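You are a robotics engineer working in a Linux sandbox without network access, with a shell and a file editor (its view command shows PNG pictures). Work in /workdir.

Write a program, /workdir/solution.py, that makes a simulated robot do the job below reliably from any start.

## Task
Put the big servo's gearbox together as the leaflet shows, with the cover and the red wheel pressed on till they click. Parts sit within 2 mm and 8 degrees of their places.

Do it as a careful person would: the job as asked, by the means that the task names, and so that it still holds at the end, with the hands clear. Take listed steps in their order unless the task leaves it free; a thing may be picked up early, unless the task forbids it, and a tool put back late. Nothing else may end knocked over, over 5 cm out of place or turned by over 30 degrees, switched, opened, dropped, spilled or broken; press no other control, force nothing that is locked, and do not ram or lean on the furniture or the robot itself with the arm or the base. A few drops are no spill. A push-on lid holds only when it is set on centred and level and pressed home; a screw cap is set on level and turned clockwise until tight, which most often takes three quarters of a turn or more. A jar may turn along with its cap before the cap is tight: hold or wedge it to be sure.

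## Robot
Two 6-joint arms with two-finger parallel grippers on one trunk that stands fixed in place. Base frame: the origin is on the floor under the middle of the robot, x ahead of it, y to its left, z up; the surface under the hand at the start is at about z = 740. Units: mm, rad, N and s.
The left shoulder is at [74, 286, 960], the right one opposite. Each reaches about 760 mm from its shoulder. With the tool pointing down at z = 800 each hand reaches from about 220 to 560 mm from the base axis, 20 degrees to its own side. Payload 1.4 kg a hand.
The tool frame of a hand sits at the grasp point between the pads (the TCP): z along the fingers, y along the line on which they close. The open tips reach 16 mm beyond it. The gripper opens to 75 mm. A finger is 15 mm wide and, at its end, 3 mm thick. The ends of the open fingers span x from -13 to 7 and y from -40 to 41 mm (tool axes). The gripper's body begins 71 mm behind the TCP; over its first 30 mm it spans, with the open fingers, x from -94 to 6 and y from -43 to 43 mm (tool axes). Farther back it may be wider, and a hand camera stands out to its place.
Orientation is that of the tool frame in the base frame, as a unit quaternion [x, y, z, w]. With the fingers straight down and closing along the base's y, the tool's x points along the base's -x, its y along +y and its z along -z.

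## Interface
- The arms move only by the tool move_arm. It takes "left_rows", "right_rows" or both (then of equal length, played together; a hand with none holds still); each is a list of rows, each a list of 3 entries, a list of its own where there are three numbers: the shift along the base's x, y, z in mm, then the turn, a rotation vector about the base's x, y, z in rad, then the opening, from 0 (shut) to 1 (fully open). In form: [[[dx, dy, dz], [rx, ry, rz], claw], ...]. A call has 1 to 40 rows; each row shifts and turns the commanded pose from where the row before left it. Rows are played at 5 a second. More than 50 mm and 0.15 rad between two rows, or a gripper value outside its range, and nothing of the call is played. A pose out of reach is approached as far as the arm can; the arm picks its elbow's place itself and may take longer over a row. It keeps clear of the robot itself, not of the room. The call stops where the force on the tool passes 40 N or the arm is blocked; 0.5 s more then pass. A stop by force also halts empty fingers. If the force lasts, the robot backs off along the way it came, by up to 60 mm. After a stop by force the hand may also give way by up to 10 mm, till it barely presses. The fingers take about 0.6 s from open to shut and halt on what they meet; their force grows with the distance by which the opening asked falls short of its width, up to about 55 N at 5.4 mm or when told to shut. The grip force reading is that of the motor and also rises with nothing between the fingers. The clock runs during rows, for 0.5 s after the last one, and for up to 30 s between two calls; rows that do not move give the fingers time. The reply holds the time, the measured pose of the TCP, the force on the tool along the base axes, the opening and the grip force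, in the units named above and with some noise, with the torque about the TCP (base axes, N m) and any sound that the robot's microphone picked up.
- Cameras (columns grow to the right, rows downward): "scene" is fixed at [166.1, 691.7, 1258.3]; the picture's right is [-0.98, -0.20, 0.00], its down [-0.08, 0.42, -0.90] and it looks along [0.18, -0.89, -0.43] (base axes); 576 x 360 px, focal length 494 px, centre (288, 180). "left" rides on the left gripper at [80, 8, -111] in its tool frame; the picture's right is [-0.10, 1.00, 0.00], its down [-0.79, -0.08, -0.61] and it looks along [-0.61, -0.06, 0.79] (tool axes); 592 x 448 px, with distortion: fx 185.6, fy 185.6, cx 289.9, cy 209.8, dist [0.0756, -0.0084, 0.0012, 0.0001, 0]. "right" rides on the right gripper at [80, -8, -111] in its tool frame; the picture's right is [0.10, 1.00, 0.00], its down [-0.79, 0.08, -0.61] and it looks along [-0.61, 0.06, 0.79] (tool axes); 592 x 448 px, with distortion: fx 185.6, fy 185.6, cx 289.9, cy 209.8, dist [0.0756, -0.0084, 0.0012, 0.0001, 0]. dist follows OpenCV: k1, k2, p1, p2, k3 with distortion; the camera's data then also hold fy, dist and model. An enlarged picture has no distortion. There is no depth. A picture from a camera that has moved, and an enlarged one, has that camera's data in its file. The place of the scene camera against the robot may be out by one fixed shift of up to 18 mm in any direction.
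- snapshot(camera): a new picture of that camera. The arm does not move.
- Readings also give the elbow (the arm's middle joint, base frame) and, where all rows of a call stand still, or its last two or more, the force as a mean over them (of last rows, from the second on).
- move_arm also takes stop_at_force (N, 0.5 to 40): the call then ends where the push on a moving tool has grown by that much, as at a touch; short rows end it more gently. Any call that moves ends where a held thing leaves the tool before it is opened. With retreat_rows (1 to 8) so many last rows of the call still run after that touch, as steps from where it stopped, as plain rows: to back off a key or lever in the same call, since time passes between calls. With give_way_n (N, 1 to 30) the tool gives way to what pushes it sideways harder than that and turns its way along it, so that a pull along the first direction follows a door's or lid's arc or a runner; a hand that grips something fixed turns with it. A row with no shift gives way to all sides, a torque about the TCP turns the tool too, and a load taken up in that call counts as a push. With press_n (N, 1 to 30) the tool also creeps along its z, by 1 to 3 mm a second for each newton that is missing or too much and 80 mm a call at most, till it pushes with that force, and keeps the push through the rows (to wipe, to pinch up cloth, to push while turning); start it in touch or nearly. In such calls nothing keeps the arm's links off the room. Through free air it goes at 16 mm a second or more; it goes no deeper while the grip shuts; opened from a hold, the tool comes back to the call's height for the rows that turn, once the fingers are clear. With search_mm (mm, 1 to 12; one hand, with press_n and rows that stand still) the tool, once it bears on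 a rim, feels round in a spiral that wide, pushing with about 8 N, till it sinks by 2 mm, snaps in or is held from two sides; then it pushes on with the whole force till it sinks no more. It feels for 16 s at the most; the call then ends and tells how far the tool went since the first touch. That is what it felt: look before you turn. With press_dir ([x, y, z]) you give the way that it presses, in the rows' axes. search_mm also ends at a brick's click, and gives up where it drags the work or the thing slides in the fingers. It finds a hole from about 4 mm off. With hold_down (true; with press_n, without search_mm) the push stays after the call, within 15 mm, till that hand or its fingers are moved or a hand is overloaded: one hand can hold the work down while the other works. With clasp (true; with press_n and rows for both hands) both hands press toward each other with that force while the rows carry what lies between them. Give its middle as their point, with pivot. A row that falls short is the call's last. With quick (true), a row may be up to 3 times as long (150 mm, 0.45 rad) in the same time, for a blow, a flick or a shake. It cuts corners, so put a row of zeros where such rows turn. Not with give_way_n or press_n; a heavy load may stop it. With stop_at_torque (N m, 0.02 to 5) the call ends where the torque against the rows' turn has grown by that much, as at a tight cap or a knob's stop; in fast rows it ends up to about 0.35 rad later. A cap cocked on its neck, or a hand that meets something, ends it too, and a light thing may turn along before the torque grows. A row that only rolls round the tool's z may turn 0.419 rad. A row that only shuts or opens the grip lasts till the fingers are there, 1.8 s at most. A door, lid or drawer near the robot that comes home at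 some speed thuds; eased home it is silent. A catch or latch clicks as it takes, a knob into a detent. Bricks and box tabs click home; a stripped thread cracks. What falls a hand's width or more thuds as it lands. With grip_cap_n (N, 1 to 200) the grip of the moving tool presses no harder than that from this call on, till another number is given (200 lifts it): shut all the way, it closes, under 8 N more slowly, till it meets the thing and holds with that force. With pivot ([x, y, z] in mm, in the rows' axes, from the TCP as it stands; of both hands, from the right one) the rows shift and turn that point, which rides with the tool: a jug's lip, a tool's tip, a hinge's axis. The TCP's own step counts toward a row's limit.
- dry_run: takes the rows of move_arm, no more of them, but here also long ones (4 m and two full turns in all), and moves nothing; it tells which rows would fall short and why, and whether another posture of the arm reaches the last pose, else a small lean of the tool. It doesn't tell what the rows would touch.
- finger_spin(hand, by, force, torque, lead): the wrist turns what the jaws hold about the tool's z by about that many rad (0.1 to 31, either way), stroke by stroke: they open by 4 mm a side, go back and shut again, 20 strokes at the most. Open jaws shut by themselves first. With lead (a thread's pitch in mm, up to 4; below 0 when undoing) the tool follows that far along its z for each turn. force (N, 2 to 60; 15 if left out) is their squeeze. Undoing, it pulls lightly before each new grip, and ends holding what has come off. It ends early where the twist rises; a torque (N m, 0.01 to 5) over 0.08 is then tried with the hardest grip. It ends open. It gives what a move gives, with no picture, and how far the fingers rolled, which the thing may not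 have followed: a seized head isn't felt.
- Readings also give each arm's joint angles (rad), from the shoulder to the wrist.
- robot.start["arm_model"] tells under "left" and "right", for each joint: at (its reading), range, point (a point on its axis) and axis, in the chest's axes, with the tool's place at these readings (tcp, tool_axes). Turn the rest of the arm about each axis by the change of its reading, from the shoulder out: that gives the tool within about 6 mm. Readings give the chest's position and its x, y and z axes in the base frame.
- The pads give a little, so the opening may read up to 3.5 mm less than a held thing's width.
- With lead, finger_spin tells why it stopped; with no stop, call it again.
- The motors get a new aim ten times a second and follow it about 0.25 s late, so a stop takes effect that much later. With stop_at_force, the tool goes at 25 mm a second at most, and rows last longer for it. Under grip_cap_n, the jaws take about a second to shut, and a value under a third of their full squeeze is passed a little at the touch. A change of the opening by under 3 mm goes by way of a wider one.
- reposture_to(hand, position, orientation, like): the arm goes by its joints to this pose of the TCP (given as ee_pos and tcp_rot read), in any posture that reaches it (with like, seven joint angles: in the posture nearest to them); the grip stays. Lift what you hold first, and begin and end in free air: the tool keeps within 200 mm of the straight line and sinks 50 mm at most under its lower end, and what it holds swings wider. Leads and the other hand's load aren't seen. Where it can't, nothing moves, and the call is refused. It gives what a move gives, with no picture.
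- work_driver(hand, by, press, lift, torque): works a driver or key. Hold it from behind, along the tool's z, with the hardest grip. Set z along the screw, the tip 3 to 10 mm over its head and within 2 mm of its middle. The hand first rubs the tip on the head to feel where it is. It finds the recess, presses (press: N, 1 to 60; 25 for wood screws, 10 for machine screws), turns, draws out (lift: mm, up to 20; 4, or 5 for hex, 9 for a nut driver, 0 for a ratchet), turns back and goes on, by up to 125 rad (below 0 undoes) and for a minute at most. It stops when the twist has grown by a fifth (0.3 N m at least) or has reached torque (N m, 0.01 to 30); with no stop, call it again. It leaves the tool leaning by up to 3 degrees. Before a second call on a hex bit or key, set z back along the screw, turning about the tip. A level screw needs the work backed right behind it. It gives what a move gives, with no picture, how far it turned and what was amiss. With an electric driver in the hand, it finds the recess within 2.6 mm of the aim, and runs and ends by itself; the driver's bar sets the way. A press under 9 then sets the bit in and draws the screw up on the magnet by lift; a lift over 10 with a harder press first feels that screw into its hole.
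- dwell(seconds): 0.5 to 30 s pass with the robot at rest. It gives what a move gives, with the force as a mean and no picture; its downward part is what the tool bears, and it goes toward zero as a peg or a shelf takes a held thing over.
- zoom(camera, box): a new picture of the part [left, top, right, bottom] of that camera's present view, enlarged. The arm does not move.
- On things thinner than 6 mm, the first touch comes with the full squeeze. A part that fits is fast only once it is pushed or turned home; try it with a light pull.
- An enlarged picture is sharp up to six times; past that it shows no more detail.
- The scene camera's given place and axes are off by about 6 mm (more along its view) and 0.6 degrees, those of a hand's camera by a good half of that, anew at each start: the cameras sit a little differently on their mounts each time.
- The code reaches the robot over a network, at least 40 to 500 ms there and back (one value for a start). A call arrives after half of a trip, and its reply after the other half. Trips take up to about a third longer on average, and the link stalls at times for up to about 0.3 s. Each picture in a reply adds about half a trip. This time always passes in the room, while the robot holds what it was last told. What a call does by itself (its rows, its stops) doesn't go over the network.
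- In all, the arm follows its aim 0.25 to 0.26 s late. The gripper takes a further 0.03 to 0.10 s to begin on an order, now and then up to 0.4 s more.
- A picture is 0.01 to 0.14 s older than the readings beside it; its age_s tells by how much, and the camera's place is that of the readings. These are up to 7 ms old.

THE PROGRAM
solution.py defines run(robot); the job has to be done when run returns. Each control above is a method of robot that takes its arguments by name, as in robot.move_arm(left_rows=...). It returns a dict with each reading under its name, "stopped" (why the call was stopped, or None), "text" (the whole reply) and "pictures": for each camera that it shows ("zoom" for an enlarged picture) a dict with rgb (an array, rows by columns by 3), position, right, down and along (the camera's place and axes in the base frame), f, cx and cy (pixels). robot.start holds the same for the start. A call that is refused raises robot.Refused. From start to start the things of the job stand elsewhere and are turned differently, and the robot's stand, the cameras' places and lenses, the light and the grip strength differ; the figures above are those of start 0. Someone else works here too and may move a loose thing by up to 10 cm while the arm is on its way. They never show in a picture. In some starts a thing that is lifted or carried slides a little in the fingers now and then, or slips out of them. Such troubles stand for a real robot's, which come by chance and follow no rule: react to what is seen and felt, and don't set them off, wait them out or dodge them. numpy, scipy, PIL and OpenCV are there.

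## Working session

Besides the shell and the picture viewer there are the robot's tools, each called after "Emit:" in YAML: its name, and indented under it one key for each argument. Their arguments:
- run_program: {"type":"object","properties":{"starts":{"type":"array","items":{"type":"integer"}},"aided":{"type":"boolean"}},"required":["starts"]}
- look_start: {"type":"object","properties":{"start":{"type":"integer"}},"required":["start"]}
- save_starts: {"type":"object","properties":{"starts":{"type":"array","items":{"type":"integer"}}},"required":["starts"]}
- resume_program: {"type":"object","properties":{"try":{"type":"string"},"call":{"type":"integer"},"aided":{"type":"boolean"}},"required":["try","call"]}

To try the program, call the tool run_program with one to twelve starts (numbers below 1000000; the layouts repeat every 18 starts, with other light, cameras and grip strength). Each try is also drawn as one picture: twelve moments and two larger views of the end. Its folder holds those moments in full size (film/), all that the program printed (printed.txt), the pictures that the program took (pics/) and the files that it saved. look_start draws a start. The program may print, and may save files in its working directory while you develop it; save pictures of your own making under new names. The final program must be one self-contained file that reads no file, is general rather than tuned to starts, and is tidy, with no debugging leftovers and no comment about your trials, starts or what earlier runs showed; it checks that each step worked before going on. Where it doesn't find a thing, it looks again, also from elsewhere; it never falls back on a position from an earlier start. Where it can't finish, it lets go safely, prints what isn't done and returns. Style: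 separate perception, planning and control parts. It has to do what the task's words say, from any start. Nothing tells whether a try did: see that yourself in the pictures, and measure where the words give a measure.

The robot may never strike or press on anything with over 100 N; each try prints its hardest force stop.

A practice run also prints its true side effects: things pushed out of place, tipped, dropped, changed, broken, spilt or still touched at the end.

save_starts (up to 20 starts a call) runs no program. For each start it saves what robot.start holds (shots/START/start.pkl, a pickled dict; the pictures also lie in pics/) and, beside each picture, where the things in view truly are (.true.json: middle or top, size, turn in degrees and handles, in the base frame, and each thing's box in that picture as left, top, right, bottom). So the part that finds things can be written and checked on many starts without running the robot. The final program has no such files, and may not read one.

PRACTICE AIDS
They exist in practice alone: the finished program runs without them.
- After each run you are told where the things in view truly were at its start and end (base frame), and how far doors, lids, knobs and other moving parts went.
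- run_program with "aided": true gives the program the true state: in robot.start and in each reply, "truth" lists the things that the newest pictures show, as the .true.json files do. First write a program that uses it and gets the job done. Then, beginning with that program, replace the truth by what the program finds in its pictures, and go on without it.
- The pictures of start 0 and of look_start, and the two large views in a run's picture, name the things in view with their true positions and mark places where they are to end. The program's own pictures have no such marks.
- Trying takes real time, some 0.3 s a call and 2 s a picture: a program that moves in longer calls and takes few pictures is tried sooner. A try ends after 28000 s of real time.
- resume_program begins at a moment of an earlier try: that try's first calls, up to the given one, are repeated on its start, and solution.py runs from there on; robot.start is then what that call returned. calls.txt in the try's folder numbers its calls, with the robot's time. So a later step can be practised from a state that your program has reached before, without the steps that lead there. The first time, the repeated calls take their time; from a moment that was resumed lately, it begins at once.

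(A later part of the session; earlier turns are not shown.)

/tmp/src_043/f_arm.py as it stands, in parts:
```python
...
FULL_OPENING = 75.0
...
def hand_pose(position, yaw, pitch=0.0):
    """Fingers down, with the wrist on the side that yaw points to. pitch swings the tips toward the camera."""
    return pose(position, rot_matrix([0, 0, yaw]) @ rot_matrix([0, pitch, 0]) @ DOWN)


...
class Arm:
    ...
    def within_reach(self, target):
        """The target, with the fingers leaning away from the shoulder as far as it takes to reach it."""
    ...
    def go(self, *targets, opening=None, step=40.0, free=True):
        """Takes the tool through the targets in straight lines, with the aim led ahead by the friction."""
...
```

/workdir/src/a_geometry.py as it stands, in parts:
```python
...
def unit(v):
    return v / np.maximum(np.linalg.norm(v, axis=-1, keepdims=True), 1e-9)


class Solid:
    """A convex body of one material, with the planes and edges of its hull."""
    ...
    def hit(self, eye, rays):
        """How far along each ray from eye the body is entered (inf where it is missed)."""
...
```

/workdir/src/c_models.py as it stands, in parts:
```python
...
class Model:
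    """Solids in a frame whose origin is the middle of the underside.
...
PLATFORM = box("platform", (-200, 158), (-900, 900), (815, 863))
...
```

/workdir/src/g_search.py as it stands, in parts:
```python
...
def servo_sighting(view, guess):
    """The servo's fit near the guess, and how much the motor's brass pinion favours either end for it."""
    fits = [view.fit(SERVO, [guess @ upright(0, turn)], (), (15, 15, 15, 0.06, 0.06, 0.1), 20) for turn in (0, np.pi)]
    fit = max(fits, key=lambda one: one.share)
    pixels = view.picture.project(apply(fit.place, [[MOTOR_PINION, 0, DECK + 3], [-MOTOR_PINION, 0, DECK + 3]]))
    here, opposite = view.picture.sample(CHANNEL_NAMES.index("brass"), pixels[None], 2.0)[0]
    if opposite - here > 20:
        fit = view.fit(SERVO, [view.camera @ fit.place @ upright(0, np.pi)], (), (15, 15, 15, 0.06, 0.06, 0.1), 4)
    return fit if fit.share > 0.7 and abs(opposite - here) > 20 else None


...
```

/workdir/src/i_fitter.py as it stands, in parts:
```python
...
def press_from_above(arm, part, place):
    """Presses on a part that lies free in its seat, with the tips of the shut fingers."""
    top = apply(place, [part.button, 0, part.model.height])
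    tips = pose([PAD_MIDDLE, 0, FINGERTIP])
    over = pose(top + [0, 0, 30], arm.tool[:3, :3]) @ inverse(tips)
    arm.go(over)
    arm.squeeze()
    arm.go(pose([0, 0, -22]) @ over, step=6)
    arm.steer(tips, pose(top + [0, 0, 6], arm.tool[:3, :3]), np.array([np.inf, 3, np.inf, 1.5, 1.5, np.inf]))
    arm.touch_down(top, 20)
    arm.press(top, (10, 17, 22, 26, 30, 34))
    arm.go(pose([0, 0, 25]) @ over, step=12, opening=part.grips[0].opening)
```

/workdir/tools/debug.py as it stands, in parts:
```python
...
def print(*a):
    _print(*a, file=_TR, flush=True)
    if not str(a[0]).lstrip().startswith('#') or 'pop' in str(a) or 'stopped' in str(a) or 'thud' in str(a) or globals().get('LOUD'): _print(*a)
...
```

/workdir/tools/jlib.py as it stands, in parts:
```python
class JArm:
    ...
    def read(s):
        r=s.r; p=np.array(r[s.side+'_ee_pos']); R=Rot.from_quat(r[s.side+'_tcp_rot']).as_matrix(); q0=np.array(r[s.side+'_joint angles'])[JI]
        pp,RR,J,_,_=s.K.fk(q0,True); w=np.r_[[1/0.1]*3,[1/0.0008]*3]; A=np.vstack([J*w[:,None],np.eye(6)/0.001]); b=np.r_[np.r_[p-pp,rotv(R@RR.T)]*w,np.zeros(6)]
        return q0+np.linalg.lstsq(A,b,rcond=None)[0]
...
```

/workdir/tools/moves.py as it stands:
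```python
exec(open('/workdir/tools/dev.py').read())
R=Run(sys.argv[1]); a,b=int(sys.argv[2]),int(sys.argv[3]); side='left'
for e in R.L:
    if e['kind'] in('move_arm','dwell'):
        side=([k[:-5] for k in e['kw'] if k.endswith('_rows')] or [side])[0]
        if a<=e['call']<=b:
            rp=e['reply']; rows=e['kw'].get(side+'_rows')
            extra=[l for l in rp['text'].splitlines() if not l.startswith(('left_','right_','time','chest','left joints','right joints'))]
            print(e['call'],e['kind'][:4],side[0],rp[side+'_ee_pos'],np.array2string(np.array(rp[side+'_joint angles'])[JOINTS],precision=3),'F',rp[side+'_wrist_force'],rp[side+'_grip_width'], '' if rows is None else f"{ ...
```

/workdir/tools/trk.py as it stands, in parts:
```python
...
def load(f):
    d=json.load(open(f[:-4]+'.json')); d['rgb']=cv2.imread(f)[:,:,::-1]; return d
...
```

```bash
cd /workdir; cut -c1-210 runs/052_start119/trace.txt | sed -n '8,200p' | grep -v "  at \[" | tail -70; python3 tools/moves.py 052_start119 578 600
```

```text
TIPPED {'centre': [327.0, -198.0, 759.0], 'yaw': 111.0, 'tilt': 90} seen fallen True 181
#195 PLAN cover on its side at [ 334. -201.] yaw -70 tilt 0: right grip 70.0 cost 3.3 pitch -0.24 yaw 20->0 RELAY [267.37 -16.13] -150
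#220 cover grip,go      F -2 held [  0.15  -0.04 -40.35] [-10.2   0.1] w 69.6 0.83 0.99
  after {'centre': [270.0, -34.0, 751.0], 'yaw': 33.0, 'tilt': 0} 234
#256 cover grip,go      F -2 held [  6.14   0.74 -25.29] [18.8 -2.3] w 69.3 0.49 0.94
TIPPED {'centre': [333.0, -146.0, 759.0], 'yaw': 147.0, 'tilt': 90} seen fallen True 272
#287 PLAN cover on its side at [ 341. -149.] yaw -34 tilt 0: right grip 70.0 cost 3.4 pitch -0.24 yaw 56->0 RELAY [267.37 -16.13] -150
#311 cover grip,go      F -2 held [ -1.87  -0.65 -43.27] [-11.5   1.1] w 69.0 0.87 1.00
  after {'centre': [272.0, -34.0, 751.0], 'yaw': 30.0, 'tilt': 0} 326
#347 cover grip,go      F -1 held [  5.16   0.52 -24.93] [18.7 -1.6] w 69.4 0.60 0.96
TIPPED {'centre': [372.0, -223.0, 759.0], 'yaw': 83.0, 'tilt': 90} seen fallen True 364
#380 PLAN cover on its side at [ 378. -226.] yaw -97 tilt 0: right grip 70.0 cost 3.4 pitch -0.24 yaw -7->0 RELAY [267.37 -16.13] -150
#409 cover grip,go      F -2 held [ -2.27   0.39 -42.4 ] [-11.4  -0.6] w 69.5 0.95 1.00
  after {'centre': [272.0, -32.0, 751.0], 'yaw': 30.0, 'tilt': 0} 424
#430 PLAN cover at [276. -33.] yaw -150 tilt 0: left grip 38.0 cost 8.7 pitch 0.18 yaw 30->270 RELAY [280.  74.] 90
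#448 cover grip,go      F -2 held [  4.2   -0.28 -24.  ] [9.2 0.9] w 37.4 0.87 1.00
#459 PLAN cover at [274.  76.] yaw 91 tilt 0: right grip 38.0 cost 0.6 pitch 0.0 yaw 91->90 
#486 cover grip,go      F -2 held [  2.37   0.3  -23.71] [ 0.7 -0.6] w 37.5 0.99 1.00
#490 cover go           rel [-3.73  4.79 91.17] tilt [ 2.9 -0.3] yaw -0.2 F -1 held [  2.38   0.31 -23.73] [ 0.7 -0.6] w 37.5 0.99 0.99
#493 cover go           rel [-0.5   0.4  80.63] tilt [ 1.8 -2.1] yaw -0.1 F 1 held [  2.37   0.44 -23.72] [ 0.7 -0.7] w 37.5 0.97 0.98
#496 cover go           rel [ 2.25 -3.28 70.58] tilt [ 1.8 -2.1] yaw -0.0 F -0 held [  2.45   0.46 -23.68] [ 0.7 -0.7] w 37.5 0.94 0.99
#498 cover creep        rel [ 3.06 -4.63 70.55] tilt [ 1.9 -2.3] yaw -0.4 F -1 held [  2.38   0.3  -23.72] [ 0.7 -0.6] w 37.5 0.99 0.99
#502 cover creep,creep,creep rel [ 2.31 -3.42 70.69] tilt [ 1.8 -2.1] yaw -0.4 F -0 held [  2.38   0.3  -23.72] [ 0.7 -0.6] w 37.5 0.99 0.98
#504 cover ease         rel [-1.64  1.85 52.89] tilt [-0.  -0.1] yaw -0.1 F 1 held [  2.24   0.42 -23.77] [ 0.7 -0.7] w 37.5 0.94 0.97
#506 cover ease         rel [-1.57  1.77 52.92] tilt [ 0.  -0.1] yaw -0.2 F 4 held [  2.31   0.42 -23.7 ] [ 0.7 -0.7] w 37.5 0.93 0.98
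#508 cover wiggle       rel [-1.92  1.58 52.99] tilt [-0.2 -0.1] yaw -0.2 F 3 held [  2.32   0.38 -23.72] [ 0.7 -0.7] w 37.5 0.95 0.99
#510 cover ease         rel [-1.84  1.51 52.91] tilt [-0.2 -0.2] yaw -0.3 F 4 held [  2.32   0.39 -23.71] [ 0.7 -0.7] w 37.5 0.96 0.99
#512 cover wiggle       rel [-1.91  0.99 52.95] tilt [-0.3 -0.2] yaw -0.1 F 4 held [  2.33   0.38 -23.72] [ 0.7 -0.7] w 37.5 0.96 0.99
#514 cover ease         rel [-1.9   0.93 52.93] tilt [-0.4 -0.2] yaw -0.2 F 5 held [  2.33   0.38 -23.72] [ 0.7 -0.7] w 37.5 0.97 1.00
#516 cover wiggle       rel [ 0.22  0.59 49.63] tilt [ 0.1 -0. ] yaw 0.2 F 1 held [  2.35   0.44 -23.71] [ 0.7 -0.7] w 37.5 0.73 0.97
   #517 text: heard: snap
#518 cover ease         rel [-0.03  0.12 45.03] tilt [-0.1  0. ] yaw -0.3 F 4 held [  2.29   0.3  -23.72] [ 0.7 -0.6] w 37.5 1.00 0.93
#526 SEATED cover True t 926 [-0.1  0.1  0.2  0.1  0.4 -0.3] 0.95 1.00
#526 PLAN red wheel at [ 329. -273.] yaw -9 tilt 0: right grip 30.0 cost 0.1 pitch 0.0 yaw 6->28 
#541 red w grip,go      F -2 held [  3.52  -0.26 -19.85] [-0.3  2. ] w 28.6 0.72 0.80
#545 red w go           rel [  0.94  -0.15 114.88] tilt [ 1.7 -0.6] yaw -60.0 F -1 held [  3.47  -0.25 -19.88] [-0.2  2. ] w 28.6 0.92 0.97
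#548 red w go           rel [ 3.27  0.73 99.22] tilt [2.  0.2] yaw -59.7 F 1 held [  3.45  -0.25 -19.88] [-0.2  2. ] w 28.6 0.94 0.96
#551 red w go           rel [ 2.67 -2.71 88.72] tilt [1.9 0.2] yaw -60.0 F 0 held [  3.47  -0.25 -19.88] [-0.2  2. ] w 28.6 0.98 0.96
#556 red w creep,creep,creep,creep rel [ 0.44 -3.62 88.58] tilt [ 1.8 -0.5] yaw -60.1 F -1 held [  3.46  -0.26 -19.88] [-0.2  2. ] w 28.6 0.96 0.96
#558 red w creep        rel [ 2.05 -2.6  88.59] tilt [1.8 0.1] yaw -60.1 F 0 held [  3.46  -0.24 -19.88] [-0.2  2. ] w 28.6 0.96 0.96
#560 red w ease         rel [ 0.32  0.45 77.94] tilt [0.3 0.1] yaw -60.0 F -0 held [  3.47  -0.25 -19.87] [-0.2  2. ] w 28.6 0.95 0.98
#562 red w ease         rel [ 0.04  0.86 76.62] tilt [0.1 0.1] yaw -60.1 F 4 held [  3.47  -0.25 -19.86] [-0.2  2. ] w 28.6 0.96 0.98
#564 red w ease         rel [ 0.96 -0.84 71.18] tilt [-0.   0.1] yaw -60.2 F 5 held [  3.44  -0.26 -19.89] [-0.2  2. ] w 28.6 0.95 0.98
#577 SEATED red wheel True t 1014 [ 0.5 -0.3 -0.3  0.2 -0.4 -0.1] 1.00 0.96
   #592 stopped: stopped in row 4 (right hand): the arm was blocked (hand on something outside); the commanded pose is now the measured one
#596 SEATED red wheel True t 1046 [ 0.3  0.  -0.2  0.1 -0.4 -3. ] 1.00 0.95
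578 move r [434.6, -91.6, 872.1] [ 0.506  0.899  0.965  1.306  1.515 -0.19 ] F [-4.2, -1.8, -0.2] 39.3 [ -2.4  -0.9 -21. ] 5
579 dwel r [434.7, -91.6, 872.1] [ 0.506  0.899  0.965  1.306  1.515 -0.19 ] F [-4.0, -1.4, 0.3] 39.3 
580 move r [435.1, -91.1, 872.4] [ 0.506  0.897  0.965  1.302  1.517 -0.188] F [0.1, 0.3, -0.1] 0.1 [1.7 0.4 8.2] 6
581 move r [436.8, -89.5, 851.3] [ 0.508  0.918  1.012  1.234  1.515 -0.188] F [0.4, -0.7, 0.3] 0.1 [ -2.7  -1.  -37.6] 8
582 dwel r [436.7, -89.5, 851.1] [ 0.508  0.918  1.012  1.234  1.515 -0.188] F [-0.1, -0.6, 0.4] 0.1 
583 move r [435.5, -90.2, 847.4] [ 0.508  0.927  1.012  1.236  1.515 -0.188] F [1.4, 1.2, 0.0] 0.1 [ 4.5  3.  16.1] 2
584 move r [437.2, -89.7, 842.8] [ 0.506  0.935  1.012  1.223  1.515 -0.188] F [-0.2, -0.1, 1.0] 0.1 [ -1.9  -1.1 -23.5] 2
585 move r [437.8, -88.9, 840.0] [ 0.508  0.942  1.012  1.216  1.515 -0.188] F [-2.2, -1.6, 1.6] 0.1 [ 1.6  0.9 -4.5] 2
586 move r [438.0, -89.0, 839.7] [ 0.506  0.944  1.012  1.216  1.515 -0.188] F [-4.4, -3.1, 3.9] 0.1 [ 0.6  0.3 -2.9] 2
587 move r [437.8, -89.1, 838.7] [ 0.506  0.944  1.012  1.215  1.515 -0.188] F [-0.9, -2.0, 10.4] 0.1 [ -4.3  -2.6 -19.9] 4
588 move r [437.6, -88.8, 837.6] [ 0.508  0.948  1.012  1.215  1.515 -0.188] F [-2.8, -1.9, 17.8] 0.1 [ -2.8  -1.7 -20.1] 4
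589 move r [437.5, -88.9, 837.1] [ 0.508  0.948  1.014  1.213  1.515 -0.188] F [0.0, 0.1, 24.0] 0.1 [ -2.4  -1.3 -14.3] 4
590 move r [437.4, -88.8, 836.3] [ 0.508  0.949  1.012  1.213  1.517 -0.188] F [-1.6, -1.4, 27.5] 0.1 [ -2.3  -1.4 -11.3] 4
591 move r [435.7, -89.8, 832.8] [ 0.508  0.956  1.019  1.213  1.515 -0.188] F [-0.7, -0.4, 31.1] 0.1 [ -2.5  -1.2 -11.3] 4
592 move r [437.6, -88.8, 839.5] [ 0.508  0.948  1.005  1.222  1.515 -0.188] F [0.4, 0.3, 6.6] 0.1 [ -2.4  -1.5 -11.3] 4 stops so far: 1 stopped in row 4 (right hand): the arm was blocked (hand on something outside); the commanded pose is now the measured one
593 move r [437.3, -88.7, 839.1] [ 0.508  0.948  1.005  1.223  1.515 -0.188] F [-1.9, -0.8, 7.8] 0.1 [ -3.3  -1.9 -19.2] 4 stops so far: 1
594 move r [429.8, -92.9, 882.3] [ 0.506  0.922  0.89   1.395  1.513 -0.19 ] F [-0.1, 0.4, -1.1] 47.5 [ 1.3  0.1 89.4] 9 stops so far: 1
595 dwel r [429.7, -93.0, 882.7] [ 0.506  0.922  0.89   1.396  1.513 -0.19 ] F [0.2, 0.5, -1.3] 47.5  stops so far: 1
598 move r [254.1, -393.8, 982.5] [-0.452 -0.033  1.852  1.339  1.56  -0.024] F [1.2, -1.7, 0.2] 47.5 [-180.4 -302.   101.6] 14 stops so far: 1
599 dwel r [253.8, -393.9, 982.6] [-0.454 -0.033  1.852  1.34   1.56  -0.026] F [1.3, -0.6, 0.3] 47.5  stops so far: 1
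```

```bash
cd /workdir; python3 tools/moves.py 052_start119 559 577; python3 - <<'E'
import pickle,glob
L=pickle.load(open('runs/052_start119/log.pkl','rb'))
for e in L:
    if e.get('call') in (517,563,564,565) and 'reply' in e: print(e['call'],e['kind'],e['reply']['text'][:700].replace('\n',' | '),'\n')
E
grep -h -B2 -A2 "heard: snap" runs/044_start11[2-9]/trace.txt | cut -c1-130 | head -90
```

```text
559 move r [433.8, -92.4, 838.5] [ 0.504  0.892  1.108  1.152  1.517 -0.188] F [-0.6, -0.4, -0.1] 28.6 [ -6.9  -2.  -24. ] 2
561 move r [433.0, -92.6, 836.5] [ 0.506  0.897  1.108  1.154  1.517 -0.188] F [-2.3, -0.7, 3.8] 28.6 [-1.7 -0.9 -5.7] 2
563 move r [433.7, -92.1, 836.3] [ 0.506  0.902  1.098  1.157  1.517 -0.188] F [-1.5, -1.0, 4.7] 28.6 [ 3.5  2.  -2.8] 2
565 move r [434.5, -91.7, 830.0] [ 0.506  0.916  1.1    1.145  1.517 -0.188] F [-1.0, -0.6, 10.5] 28.6 [ -8.   -4.7 -19.2] 4
566 move r [434.1, -91.4, 829.4] [ 0.506  0.916  1.101  1.143  1.517 -0.188] F [1.2, 0.6, 17.4] 28.6 [ -3.9  -2.3 -19.4] 4
567 move r [434.1, -91.6, 828.9] [ 0.506  0.918  1.101  1.143  1.517 -0.188] F [2.2, 0.9, 21.5] 28.6 [ -2.9  -1.5 -11. ] 4
568 move r [434.1, -91.7, 828.3] [ 0.506  0.918  1.101  1.141  1.517 -0.188] F [0.2, -0.4, 23.7] 28.6 [-2.1 -1.3 -8.2] 4
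569 move r [434.1, -91.9, 827.9] [ 0.506  0.92   1.101  1.141  1.517 -0.188] F [-1.2, -0.9, 26.3] 28.6 [-2.4 -1.4 -8.1] 4
570 move r [434.3, -91.6, 831.1] [ 0.506  0.915  1.098  1.148  1.515 -0.188] F [-0.1, 0.8, 4.9] 28.6 [15.1  8.8 66.2] 4
571 move r [434.3, -91.5, 831.1] [ 0.506  0.915  1.098  1.148  1.515 -0.188] F [-0.4, 0.2, 4.8] 28.9 [0. 0. 0.] 2
572 move r [434.3, -91.5, 831.1] [ 0.506  0.915  1.098  1.148  1.515 -0.188] F [0.1, -0.1, 4.1] 29.1 [0. 0. 0.] 2
573 move r [434.2, -91.5, 831.1] [ 0.506  0.915  1.098  1.148  1.515 -0.188] F [0.2, 0.2, 4.8] 29.1 [0. 0. 0.] 2
574 move r [434.0, -91.9, 831.6] [ 0.506  0.913  1.1    1.15   1.515 -0.188] F [1.7, 1.6, -0.6] 39.3 [ 3.9  2.2 18.3] 5
575 move r [432.8, -92.4, 868.8] [ 0.506  0.894  0.988  1.292  1.515 -0.19 ] F [-1.1, -0.3, -1.9] 39.3 [ 3.3  2.6 50.3] 8
576 dwel r [432.7, -92.4, 869.1] [ 0.506  0.894  0.988  1.292  1.515 -0.19 ] F [-0.1, -0.9, -2.0] 39.3 
517 move_arm time: 913.9 | left_ee_pos: [256.3, 395.2, 993.7] | left_tcp_rot: [-0.228, 0.973, -0.011, 0.013] | left_wrist_force: [-0.3, -1.2, -1.1] | left_ft_torque: [0.02, 0.04, -0.06] | left_grip_width: 47.9 | left_grasp_force: 0.1 | left_joint angles: [-0.471, -0.056, 0.0, 1.822, 1.354, 1.543, -0.01] | left_elbow: [63.9, 302.7, 1225.1] | right_ee_pos: [435.8, -79.9, 808.1] | right_tcp_rot: [0.717, -0.697, 0.001, 0.007] | right_wrist_force: [-1.3, 0.8, 4.4] | right_ft_torque: [-0.26, 0.2, 0.0] | right_grip_width: 37.5 | right_grasp_force: 56.1 | right_joint angles: [0.616, 0.874, 0.0, 1.264, 1.016, 1.574, -0.983] | right_elbow: [242.5, -171.4, 1131.7] | right joints allow a turn about the tool's z of: [3.142, -1.047] | chest position: [0 

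563 move_arm time: 991.7 | left_ee_pos: [256.3, 394.7, 993.8] | left_tcp_rot: [-0.23, 0.973, -0.013, 0.012] | left_wrist_force: [-0.7, 0.0, -0.2] | left_ft_torque: [-0.02, -0.03, -0.03] | left_grip_width: 47.9 | left_grasp_force: 0.1 | left_joint angles: [-0.471, -0.052, 0.0, 1.82, 1.358, 1.539, -0.009] | left_elbow: [65.0, 303.1, 1223.6] | right_ee_pos: [433.7, -92.1, 836.3] | right_tcp_rot: [-0.34, 0.94, 0.026, -0.012] | right_wrist_force: [-1.5, -1.0, 4.7] | right_ft_torque: [-0.02, -0.04, -0.03] | right_grip_width: 28.6 | right_grasp_force: 56.2 | right_joint angles: [0.506, 0.902, 0.0, 1.098, 1.157, 1.517, -0.188] | right_elbow: [261.1, -189.8, 1124.5] | right joints allow a turn about the tool's z of: [2.269, -1.92] | chest position: 

564 zoom 5.00 times; it has an f, cx and cy of its own 

565 move_arm time: 995.3 | left_ee_pos: [256.2, 394.7, 993.8] | left_tcp_rot: [-0.23, 0.973, -0.013, 0.012] | left_wrist_force: [-0.6, -0.5, -0.6] | left_mean force: [-0.35, 0.19, 0.17] | left_ft_torque: [0.04, 0.0, 0.0] | left_grip_width: 47.9 | left_grasp_force: 0.0 | left_joint angles: [-0.471, -0.052, 0.0, 1.82, 1.358, 1.539, -0.009] | left_elbow: [65.0, 303.1, 1223.6] | right_ee_pos: [434.5, -91.7, 830.0] | right_tcp_rot: [-0.34, 0.94, 0.026, -0.014] | right_wrist_force: [-1.0, -0.6, 10.5] | right_mean force: [-0.13, -0.13, 10.14] | right_ft_torque: [0.03, -0.04, 0.0] | right_grip_width: 28.6 | right_grasp_force: 55.5 | right_joint angles: [0.506, 0.916, 0.0, 1.1, 1.145, 1.517, -0.188] | right_elbow: [262.5, -188.9, 1121.2] | right join 

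#159 cover ease         rel [-0.54 -0.1  53.12] tilt [ 0.7 -0.5] yaw 0.0 F 4 held [  1.06   0.32 -27.06] [ 0.9 -0.1] w 37.5 0.81 0
#161 cover wiggle       rel [-0.1   0.15 48.09] tilt [ 0.6 -0.2] yaw -0.2 F -0 held [  1.07   0.27 -27.08] [ 0.9 -0.1] w 37.5 1.00
   #162 text: heard: snap
#163 cover ease         rel [-0.1  -0.   45.21] tilt [ 0.5 -0.2] yaw -0.4 F 3 held [  1.01   0.19 -27.08] [ 0.9 -0.1] w 37.6 0.98 
#171 SEATED cover True t 242 [-0.1  0.  -0.   0.1  0.3 -0.4] 0.95 1.00
--
#217 red w ease         rel [-0.62  0.68 77.15] tilt [0.2 0.1] yaw -59.9 F 4 held [  2.68   0.25 -19.31] [-7.  -0.4] w 28.5 0.99 0
#219 red w ease         rel [-0.49  0.53 77.06] tilt [0.2 0.1] yaw -59.8 F 6 held [  2.68   0.24 -19.3 ] [-7.  -0.5] w 28.5 0.99 0
   #220 text: heard: snap
#221 red w wiggle       rel [ 0.31 -0.11 71.37] tilt [0.1 0.1] yaw -59.8 F 5 held [  2.69   0.25 -19.3 ] [-7.  -0.4] w 28.5 0.99 0
#229 SEATED red wheel True t 314 [ 0.1  0.1 -0.1  0.1 -0.3  0.3] 0.99 0.95
--
#269 cover ease         rel [-0.88  0.8  52.65] tilt [-0.3 -0.1] yaw 0.2 F 6 held [  3.08   0.5  -23.91] [-0.6 -1. ] w 37.3 0.74 0
#271 cover wiggle       rel [-0.25  0.16 48.96] tilt [-0.2 -0.1] yaw 0.3 F 0 held [  3.     0.5  -23.94] [-0.5 -1. ] w 37.3 0.90 0
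   #272 text: heard: snap
#273 cover ease         rel [-0.11  0.46 45.16] tilt [-0.1  0.1] yaw 0.2 F 3 held [  2.96   0.49 -23.94] [-0.5 -1. ] w 37.3 0.89 0
#281 SEATED cover True t 398 [-0.1  0.1  0.   0.1  0.3  0. ] 0.97 1.00
--
#317 red w creep,creep  rel [ 2.   -1.97 87.04] tilt [ 1.6 -0.1] yaw -59.8 F -0 held [  2.02   0.11 -19.98] [-6.8 -0.3] w 28.3 0.9
#319 red w ease         rel [-0.49  1.09 74.2 ] tilt [-0.2 -0.3] yaw -59.8 F 0 held [  2.03   0.08 -19.97] [-6.8 -0.4] w 28.3 0.99
   #320 text: heard: snap
#328 SEATED red wheel True t 460 [ 0.1  0.  -0.2  0.2 -0.3  0.1] 1.00 0.96
The gearbox is together.
--
#303 cover wiggle       rel [ 0.04  0.32 49.36] tilt [-0.5 -0.2] yaw 0.3 F 1 held [  0.62  -0.19 -24.31] [-7.3  0.3] w 37.4 0.74 0
#305 cover ease         rel [ 0.06  0.22 46.  ] tilt [-0.4 -0. ] yaw 0.3 F 2 held [  0.58  -0.2  -24.33] [-7.3  0.3] w 37.4 0.94 0
   #306 text: heard: snap
#314 SEATED cover True t 447 [ 0.1  0.   0.1 -0.1 -0.3  0.4] 0.92 0.99
#322 PLAN red wheel at [531. -49.] yaw 0 tilt 0: right grip 30.0 cost 9.5 pitch -0.36 yaw 28->70 RELAY [280. -38.] 0
--
#386 red w creep,creep  rel [-1.65 -2.02 87.88] tilt [-1.3 -1.2] yaw 0.1 F 0 held [  2.14  -0.12 -20.12] [-12.7   0.4] w 28.5 1.00
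#388 red w ease         rel [-0.09  0.81 73.07] tilt [-0.4  0.2] yaw 0.1 F -0 held [  2.14  -0.1  -20.11] [-12.7   0.4] w 28.5 1.0
   #389 text: heard: snap
#397 SEATED red wheel True t 573 [-0.2  0.  -0.3  0.1 -0.2  0.4] 0.90 0.96
The gearbox is together.
--
#178 cover ease         rel [-1.01  1.35 53.32] tilt [ 0.3 -0.1] yaw -0.0 F 4 held [  2.6    0.32 -23.53] [ 0.6 -0.3] w 37.5 0.87 
#180 cover wiggle       rel [-0.71  0.21 49.5 ] tilt [ 0.2 -0.1] yaw -0.0 F 1 held [  2.64   0.31 -23.55] [ 0.6 -0.3] w 37.5 0.98 
   #181 text: heard: snap
#182 cover ease         rel [-0.28  0.05 45.76] tilt [ 0.1 -0.1] yaw -0.2 F 3 held [  2.63   0.31 -23.55] [ 0.5 -0.3] w 37.5 0.99 
#190 SEATED cover True t 284 [-0.1  0.2  0.2  0.1  0.4 -0.3] 0.94 1.00
--
#224 red w ease         rel [-0.42  0.94 76.83] tilt [ 0.1 -0.4] yaw -30.3 F 2 held [  3.89   0.19 -19.24] [ 0.6 -0.3] w 28.6 0.98
#226 red w ease         rel [-0.    0.42 72.52] tilt [ 0.  -0.3] yaw -30.4 F 2 held [  3.88   0.18 -19.25] [ 0.6 -0.3] w 28.6 0.97
   #227 text: heard: snap
#235 SEATED red wheel True t 352 [-0.2  0.2  0.1 -0.1 -0.3 -0.4] 0.97 0.96
The gearbox is together.
--
#229 cover ease         rel [ 1.19  1.02 53.04] tilt [-0.6 -0.4] yaw -0.1 F 3 held [  2.11  -0.11 -24.16] [-1.2  0.3] w 36.9 0.77 
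#231 cover wiggle       rel [-0.06  0.81 50.71] tilt [-0.8 -0.3] yaw -0.1 F 1 held [  2.09  -0.11 -24.17] [-1.2  0.3] w 36.9 0.87 
   #232 text: heard: snap
#233 cover ease         rel [ 0.05  0.09 45.71] tilt [-0.4 -0.3] yaw -0.2 F 2 held [  2.12  -0.08 -24.16] [-1.2  0.4] w 36.9 1.00 
#241 SEATED cover True t 381 [-0.1  0.  -0.  -0.1 -0.1 -0. ] 0.93 1.00
--
#279 red w wiggle       rel [ 0.05  0.75 76.46] tilt [-0.  -0.5] yaw -120.0 F 6 held [  3.18   0.03 -20.71] [ 0.  -0.4] w 28.3 0.9
#281 red w ease         rel [-0.33  0.22 71.73] tilt [-0.2 -0.5] yaw -120.0 F 2 held [  3.17   0.03 -20.71] [ 0.1 -0.4] w 28.3 0.9
   #282 text: heard: snap
#290 SEATED red wheel True t 460 [-0.2  0.2 -0.2  0.   0.3  0. ] 0.93 0.94
The gearbox is together.
--
#197 cover wiggle       rel [ 0.22  0.51 50.08] tilt [-1.  -0.1] yaw -0.4 F 1 held [  2.31  -0.08 -23.81] [-0.8  0.4] w 37.4 0.95 
#199 cover ease         rel [ 0.21  0.32 46.73] tilt [-0.9 -0. ] yaw -0.4 F 3 held [  2.36  -0.07 -23.79] [-0.8  0.4] w 37.4 0.97 
   #200 text: heard: snap
#208 SEATED cover True t 334 [-0.1  0.   0.1 -0.1 -0.1 -0.2] 0.94 0.99
#208 PLAN red wheel at [361. 144.] yaw -1 tilt 0: left grip 30.0 cost 0.2 pitch -0.12 yaw -27->-32 
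--
#234 red w creep        rel [-1.68 -2.52 87.91] tilt [ 1.7 -0.9] yaw -90.1 F -0 held [  2.09  -0.15 -20.63] [-6.4  1. ] w 28.6 0.9
#236 red w ease         rel [ 0.24  0.41 72.63] tilt [0.1 0.1] yaw -90.1 F 1 held [  2.1   -0.15 -20.62] [-6.4  1. ] w 28.6 0.99 0
   #237 text: heard: snap
#245 SEATED red wheel True t 392 [ 0.  -0.  -0.3  0.1  0.2 -0.3] 0.92 0.96
The gearbox is together.
--
#217 cover ease         rel [ 0.78  1.24 52.82] tilt [-0.4 -0.4] yaw 0.0 F 4 held [  0.16  -0.36 -24.7 ] [-7.3  0.5] w 37.2 0.72 0
#219 cover wiggle       rel [-0.38  0.67 50.82] tilt [-0.5 -0.3] yaw -0.0 F 1 held [  0.6   -0.25 -24.38] [-7.3  0.5] w 37.2 0.75 
   #220 text: heard: snap
#221 cover ease         rel [ 0.16  0.1  45.89] tilt [-0.4 -0.3] yaw 0.0 F 3 held [  0.31  -0.29 -24.55] [-7.2  0.4] w 37.2 0.96 0
#229 SEATED cover True t 388 [ 0.   0.   0.1 -0.1 -0.4  0.2] 0.95 1.00
--
#261 red w creep,creep,creep,creep rel [-1.3  -2.04 86.54] tilt [ 0.3 -1.5] yaw -60.0 F -0 held [  1.77  -0.24 -20.42] [-12.8   0.
#263 red w ease         rel [-0.18  0.57 74.9 ] tilt [-0.4 -0.4] yaw -60.0 F 0 held [  1.76  -0.23 -20.42] [-12.8   0. ] w 28.5 0.
   #264 text: heard: snap
#265 red w ease         rel [-0.2  -0.4  71.48] tilt [-0.3 -0.3] yaw -59.9 F 1 held [  1.77  -0.22 -20.41] [-12.8   0. ] w 28.5 0.
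#273 SEATED red wheel True t 455 [-0.3  0.  -0.   0.3  0.1  0.1] 0.93 0.93
--
#163 cover ease         rel [-0.87  0.52 52.91] tilt [ 0.2 -0.8] yaw -0.1 F 5 held [  2.04   0.22 -23.21] [-0.8 -0.3] w 37.4 1.00 
#165 cover wiggle       rel [-1.    0.08 49.55] tilt [ 0.3 -0.7] yaw 0.1 F 1 held [  2.12   0.36 -23.14] [-0.7 -0.4] w 37.4 0.90 0
   #166 text: heard: snap
#167 cover ease         rel [-0.21  0.2  45.3 ] tilt [ 0.4 -0.5] yaw -0.2 F 3 held [  2.05   0.2  -23.23] [-0.8 -0.3] w 37.4 0.98 
#175 SEATED cover True t 306 [-0.2  0.1  0.2 -0.   0.4 -0.4] 0.98 1.00
--
```

```bash
cd /workdir; python3 - <<'E'
import pickle,glob,numpy as np
out=[]
for d in sorted(glob.glob('runs/0[234]*')):
    try: L=pickle.load(open(d+'/log.pkl','rb'))
    except Exception as e: continue
    M=[e for e in L if e['kind']=='move_arm']
    for a,e in zip(M,M[1:]):
        r=e['reply']
        if 'snap' in str(r.get('heard','')):
            s='left' if 'left_rows' in e['kw'] else 'right'
            out.append((round(r[s+'_wrist_force'][2]),round(a['reply'][s+'_wrist_force'][2]),round(r[s+'_grip_width']),d[5:],e['call']))
out.sort(); print(len(out)); print([o[0] for o in out]); print(out[-8:]); print([o for o in out if o[2]<3])
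L=pickle.load(open('runs/052_start119/log.pkl','rb')); print([e['reply'].keys() for e in L if e['kind']=='zoom'][0])
E
```

```text
112
[0, 0, 0, 0, 0, 1, 1, 1, 1, 1, 1, 1, 2, 2, 2, 2, 2, 2, 2, 2, 2, 2, 2, 2, 2, 3, 3, 3, 3, 3, 3, 3, 3, 3, 3, 3, 3, 3, 3, 3, 3, 4, 4, 4, 4, 4, 5, 5, 5, 5, 6, 8, 8, 9, 9, 9, 9, 9, 9, 10, 10, 10, 10, 10, 10, 10, 10, 10, 10, 10, 10, 10, 10, 10, 10, 10, 10, 11, 11, 11, 11, 11, 11, 11, 11, 11, 11, 12, 12, 12, 12, 12, 12, 12, 13, 13, 13, 14, 14, 17, 17, 18, 19, 19, 21, 21, 22, 22, 23, 24, 24, 25]
[(21, 16, 38, '042_start100', 232), (21, 18, 37, '031_start52', 183), (22, 18, 37, '035_start52', 181), (22, 18, 37, '044_start123', 297), (23, 18, 37, '029_start42', 298), (24, 20, 37, '034_start52', 184), (24, 21, 37, '023_start0', 213), (25, 19, 37, '031_start44', 184)]
[(2, 0, 0, '037_start52', 197)]
dict_keys(['stopped', 'text', '5.06 times; it has an f, cx and cy of its own', 'truth'])
```

```bash
cd /workdir; sed -i 's/arm.press(top, (10, 17, 22, 26, 30, 34))/arm.press(top, (10, 17, 22, 26, 30))/' src/i_fitter.py; sed -n '95,330p' src/j_job.py; python3 -m pyflakes --version 2>/dev/null; tools/build.sh final; awk 'length>130' solution.py | wc -l; awk '{ if (length>m) m=length } END {print m}' solution.py
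```

```text
        return knows_mount and sightings >= 2

    def note_parts(self):
        self.bench.note(self.views, self.fixtures)
        for part in PARTS[len(self.fitted):]:
            found = search(self.views, part.model, self.fixtures, self.bench.allowed(part))
            self.places[part] = self.places.get(part) if found is None else found

    def find(self, part):
        for _ in range(2):
            for station in self.STATIONS:
                if self.places[part] is None:
                    self.survey(station)
                    self.note_parts()
            if self.places[part] is not None:
                return self.places[part]
            self.bench.misses.clear()
        raise NotFound(f"the {part.name} is not found")

    def bare_spots(self, part):
        self.survey(self.STATIONS[0])
        return bare_spots(self.views, self.fixtures, part.model.radius + 22)

    def look_at(self, arm, part, slack):
        """Measures a part from close by."""
        expected, self.places[part] = self.places[part], None
        view = self.eyes.close(arm, corners_of(part.model, expected), slack + 6)
        seen = measure(view, part.model, expected, self.fixtures, slack)
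        if seen is None:
            self.bench.misses.append((part, expected))
            raise Lost(f"the {part.name} is not where it was")
        self.places[part] = levelled(seen)
        if not part.round and abs(wrap(yaw_of(seen) - yaw_of(expected))) > np.pi / 2:
            raise Lost(f"the {part.name} lies the other way round")
        return self.places[part]

    def look_at_fallen(self, part):
        """Looks at a part that seems to lie on its side from either side. Returns its pose once its top is seen, or None."""
        guess = self.places[part]
        nearer_first = sorted(self.planner.arms, key=lambda one: -one.sign * guess[1, 3])
        for arm, way in itertools.product(nearer_first, (1, -1)):
            beside = upright(footing(part.model, guess)[:3, 3] + 90 * way * guess[:3, 2], arm.heading(guess[:3, 3]))
            self.hover(arm, beside @ pose([45, 0, 0]), 0, 135, -0.2)
            self.places[part] = measure_fallen(self.eyes.close(arm, corners_of(part.model, guess), 22), guess, self.fixtures)
            if self.places[part] is not None:
                return self.places[part]
        self.bench.misses.append((part, guess))
        return None

    def protrusion(self, arm, part):
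        """How far the part stands proud of its seat, or None if it is not seen in it from any side."""
        for stance in (None, (0.7, 125, -0.1), (-0.7, 125, -0.1)):
            if stance:
                self.hover(arm, self.calibration.servo, *stance)
            servo = self.calibration.servo
            view = self.eyes.close(arm, apply(servo, Watch.BODY), 25)
            fit = view.fit(self.assembly, [servo], [(part.model, servo @ part.seat)], (3, 3, 3, 0.005, 0.005, 0.02), 8, 0.7)
            servo = view.camera @ fit.place if fit.share > 0.5 else servo
            place = measure(view, part.model, servo @ part.seat, [(self.assembly, servo)], 20 if stance else 4)
            if place is not None:
                self.places[part] = levelled(place)
                miss = inverse(servo @ part.seat) @ place
                if np.linalg.norm(miss[:2, 3]) < 2 and miss[2, 3] < 3 and tilt_of(miss) < 0.1:
                    return miss[2, 3]
        return None

    # ---- handling a part

    def line_up(self, part, move, height, tolerance):
        """Steers the open fingers to that height over their grasp. Returns the turns of the joints that are left."""
        for allowed in (1.5, 1.5, 2, 3):
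            place = self.look_at(move.arm, part, 4)
            held = inverse(move.over(place, height)) @ place
            turns, miss = move.arm.miss(held, place)
            if (miss < allowed * tolerance).all():
                return turns
            move.arm.steer(held, place, tolerance)
        raise Stuck(f"the fingers do not get round the {part.name}")

    def reach_for(self, part, move):
        """Brings the open fingers down on either side of the part."""
        arm, place = move.arm, self.places[part]
        rim = part.model.height - move.grip.tips + 6 if move.grip.tight else 0
        self.call_up(arm)
        arm.go(*(arm.within_reach(move.over(place, height)) for height in (self.TRAVEL, 50 + rim)), opening=move.grip.opening)
        arm.go(move.over(self.look_at(arm, part, 22), rim + 14), step=15)
        arm.go(move.over(self.look_at(arm, part, 7), rim + 1), step=8, free=False)
        if move.grip.tight:
            turns = self.line_up(part, move, rim - 7, np.array([np.inf, np.inf, np.inf, 0.6, 0.6, 1.0]))
            arm.ease(np.eye(6)[SHOULDER] * (turns[SHOULDER] + 0.014))
            arm.lower(arm.tool[:3, 3], 4)
            self.line_up(part, move, 0, np.array([np.inf, 2, np.inf, 4, 4, np.inf]))
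        else:
            self.line_up(part, move, 0, np.array([np.inf, 0.8, np.inf, 1.5, 1.2, np.inf if part.round else 1.5]))

    def pick(self, part, move):
        arm = move.arm
        self.reach_for(part, move)
        place, self.places[part] = self.places[part], None
        if place[2, 3] < BENCH + 20:
            self.origin = place[:2, 3], move.yaw
        arm.squeeze()
        if not move.grip.holds(arm.width):
            raise Lost(f"the fingers have missed the {part.name}")
        in_hand = inverse(arm.tool) @ place
        in_hand[1, 3] = 0
        self.watch, arm.heard = Watch(self.eyes, arm, part.model, in_hand, self.assembly), ""
        self.rise(arm, BENCH + self.TRAVEL + arm.tool[2, 3] - place[2, 3])
        self.watch.look_at_part()

    def let_go(self, arm):
        """Opens the fingers a little and draws them straight up."""
        self.watch = None
        arm.release(arm.width + 11)
        arm.go(arm.within_reach(pose([0, 0, 40]) @ arm.tool), step=12)

    def set_down(self, tool):
        """Carries what is held to where this tool pose has it on the bench. Returns its pose, or None if it has slipped out."""
        arm, place = self.watch.arm, None
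        self.rise(arm, tool[2, 3] + self.TRAVEL)
        arm.go(arm.within_reach(pose([0, 0, self.TRAVEL]) @ tool), arm.within_reach(pose([0, 0, 12]) @ tool), step=30)
        if arm.loaded:
            arm.touch_down(self.watch.place[:3, 3], 24)
            place = upright([*self.watch.place[:2, 3], BENCH], yaw_of(self.watch.place))
        self.let_go(arm)
        return place

    def put_down(self, part, spot, yaw):
        """Sets the held part level on the bench, with the hand turned to yaw if it can be."""
        arm, to_tool = self.watch.arm, inverse(self.watch.in_hand)
        tools = [upright([*spot, BENCH], turn - hand_yaw(to_tool)) @ to_tool for turn in (yaw, arm.heading(spot))]
        self.places[part] = self.set_down(min(tools, key=lambda one: arm.joints_for(one) is None))

    def secure(self, arm, part):
        """True if the part, which no hand holds, is in its seat.

        One with a catch has to have been heard to snap in, or else to lie flush after a firm press.
        """
        for presses in range(3):
            proud = self.protrusion(arm, part)
            if proud is None:
                break
            if arm.snapped or not part.snaps or (presses and proud < 0.6):
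                return True
            if presses < 2:
                press_from_above(arm, part, self.places[part])
        return False

    def carry_out(self, part, move):
        """True if the move has left the part in its seat."""
        self.planner.note_try(move.arm, part, self.places[part], move.yaw)
        self.pick(part, move)
        if move.spot is not None:
            self.put_down(part, move.spot[:2, 3], move.final_yaw)
            return False
        self.planner.note_try(move.arm, part, self.calibration.servo @ part.seat, move.final_yaw)
        Fitter(move.arm, part, self.watch, move.final_yaw).fit()
        self.let_go(move.arm)
        return self.secure(move.arm, part)

    def stand_up(self, part, move):
        """Takes the cover from its side by its ends, tips it past its balance and lets it settle on its underside."""
        arm = move.arm
        self.places[SIDEWAYS], self.places[part] = sideways(self.places[part]), None
        self.planner.note_try(arm, SIDEWAYS, self.places[SIDEWAYS], move.yaw)
        self.pick(SIDEWAYS, move)
        self.set_down(move.spot @ inverse(self.watch.in_hand))
        self.look_about(part, move)
        return False

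    def look_about(self, part, move):
        """Lifts the empty hand and, if the part's place is unknown, looks for it from there."""
        move.arm.grip(move.grip.opening, 3)
        self.rise(move.arm)
        if self.places[part] is None:
            self.places[part] = search([self.eyes.wide(move.arm)], part.model, self.fixtures, self.bench.allowed(part))

    def recover(self, part, move):
        """Puts back the part if it is still held, or looks where it has gone. True if that is its seat."""
        arm, carried = move.arm, self.watch is not None
        if carried and arm.loaded:
            self.put_down(part, *self.origin)
            return False
        self.watch = None
        self.look_about(part, move)
        return carried and self.places[part] is None and self.secure(arm, part)

    def attempt(self, part):
        """Moves the part once. True if it has ended in its seat."""
        place = self.find(part)
        others = [(other.model, self.places[other]) for other in PARTS[len(self.fitted) + 1:] if self.places[other] is not None]
        obstacles, spots = self.fixtures + others, lambda: self.bare_spots(part)
        if not fallen(place):
            step, move = self.carry_out, self.planner.plan(part, place, obstacles, spots)
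        elif self.look_at_fallen(part) is not None:
            step, move = self.stand_up, self.planner.plan_tipping(sideways(self.places[part]), obstacles, spots())
        else:
            return False
        if move.arm is None:
            print(f"no hand can take the {part.name} where it seems to lie")
            self.bench.misses.append((part, place))
            self.places[part] = None
            return False
        try:
            return step(part, move)
        except self.troubles as trouble:
            print(trouble)
            return self.recover(part, move)

    def do(self):
        self.find_servo()
        nearer_first = sorted(self.arms, key=lambda one: -one.sign * self.calibration.servo[1, 3])
        self.planner.arms = [arm for arm in nearer_first if self.calibrate(arm) or self.calibrate(arm)]
        self.note_parts()
        for part in PARTS:
            if not any(self.attempt(part) for _ in range(self.ATTEMPTS)):
                raise Stuck(f"the {part.name} could not be fitted")
            self.fitted.append(part)
            self.assembly = assembled(self.fitted)

    def finish(self):
        """Sets down whatever is still held and takes both hands out of the way."""
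        for arm in self.arms:
            if arm.loaded:
                arm.touch_down(arm.tool[:3, 3], 160)
                self.let_go(arm)
        for arm in self.arms:
            self.park(arm)


def run(robot):
    job = Job(robot)
    try:
        job.do()
        print("The gearbox is together.")
    except job.troubles as trouble:
1899 solution.py
4
142
```

```bash
cd /workdir; awk 'length>130 {print FILENAME": "$0}' src/*.py; python3 - <<'E'
import ast,collections,re
s=open('/workdir/solution.py').read(); t=ast.parse(s)
names=[n.name for n in ast.walk(t) if isinstance(n,(ast.FunctionDef,ast.ClassDef))]+[x.id for n in ast.walk(t) if isinstance(n,ast.Assign) for x in ast.walk(n) if isinstance(x,ast.Name) and isinstance(x.ctx,ast.Store)]+[x.attr for x in ast.walk(t) if isinstance(x,ast.Attribute) and isinstance(x.ctx,ast.Store)]
for n in sorted(set(names)):
    if len(re.findall(r'\b'+n+r'\b',s))<2: print('unused',n)
E
```

```text
src/c_models.py:     return Model("fingers", [Solid("finger", np.array(a + b) * [1, side, 1]) for side in (1, -1) for a, b in zip(rims, rims[1:])], 0.6)
src/e_eyes.py:         fit = match(view.picture, view.fingers, [inverse(self.calibration.mount(arm.side))], (), Calibration.SPREAD[[6, 7, 8, 9, 10, 11]], 12)
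src/g_search.py:         self.seen = (cv2.remap(cv2.erode(clear, np.ones((5, 5))), pixels, None, cv2.INTER_NEAREST) > 0) & (unit(points)[..., 2] > 0.45)
src/j_job.py:             arm.go(arm.within_reach(hand_pose(np.multiply(position, [1, arm.sign, 1]), arm.sign * yaw, pitch)), opening=FULL_OPENING)
unused __len__
unused run
```

```bash
cd /workdir; python3 - <<'E'
def sub(f,a,b):
    s=open(f).read(); assert s.count(a)==1,(f,a,s.count(a)); open(f,'w').write(s.replace(a,b))
sub('src/c_models.py','''    return Model("fingers", [Solid("finger", np.array(a + b) * [1, side, 1]) for side in (1, -1) for a, b in zip(rims, rims[1:])], 0.6)
''','''    solids = [Solid("finger", np.array(a + b) * [1, side, 1]) for side in (1, -1) for a, b in zip(rims, rims[1:])]
    return Model("fingers", solids, 0.6)
''')
sub('src/e_eyes.py','Calibration.SPREAD[[6, 7, 8, 9, 10, 11]]','Calibration.SPREAD[6:]')
sub('src/g_search.py','''        self.seen = (cv2.remap(cv2.erode(clear, np.ones((5, 5))), pixels, None, cv2.INTER_NEAREST) > 0) & (unit(points)[..., 2] > 0.45)
        self.seen &= PLATFORM.hit(eye - [6, 0, 0], cells[:, 0] - eye)[:, None] > 1
''','''        self.seen = cv2.remap(cv2.erode(clear, np.ones((5, 5))), pixels, None, cv2.INTER_NEAREST) > 0
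        self.seen &= (unit(points)[..., 2] > 0.45) & (PLATFORM.hit(eye - [6, 0, 0], cells[:, 0] - eye)[:, None] > 1)
''')
sub('src/j_job.py','''            arm.go(arm.within_reach(hand_pose(np.multiply(position, [1, arm.sign, 1]), arm.sign * yaw, pitch)), opening=FULL_OPENING)
''','''            tool = hand_pose(np.multiply(position, [1, arm.sign, 1]), arm.sign * yaw, pitch)
            arm.go(arm.within_reach(tool), opening=FULL_OPENING)
''')
sub('src/g_search.py','''    """The servo's fit near the guess, and how much the motor's brass pinion favours either end for it."""''','''    """The servo's fit near the guess, or None. The motor's brass pinion tells which end is which."""''')
E
tools/build.sh; rm -rf /tmp/src_053; cp -r src /tmp/src_053
```

```text
2003 solution.py
```

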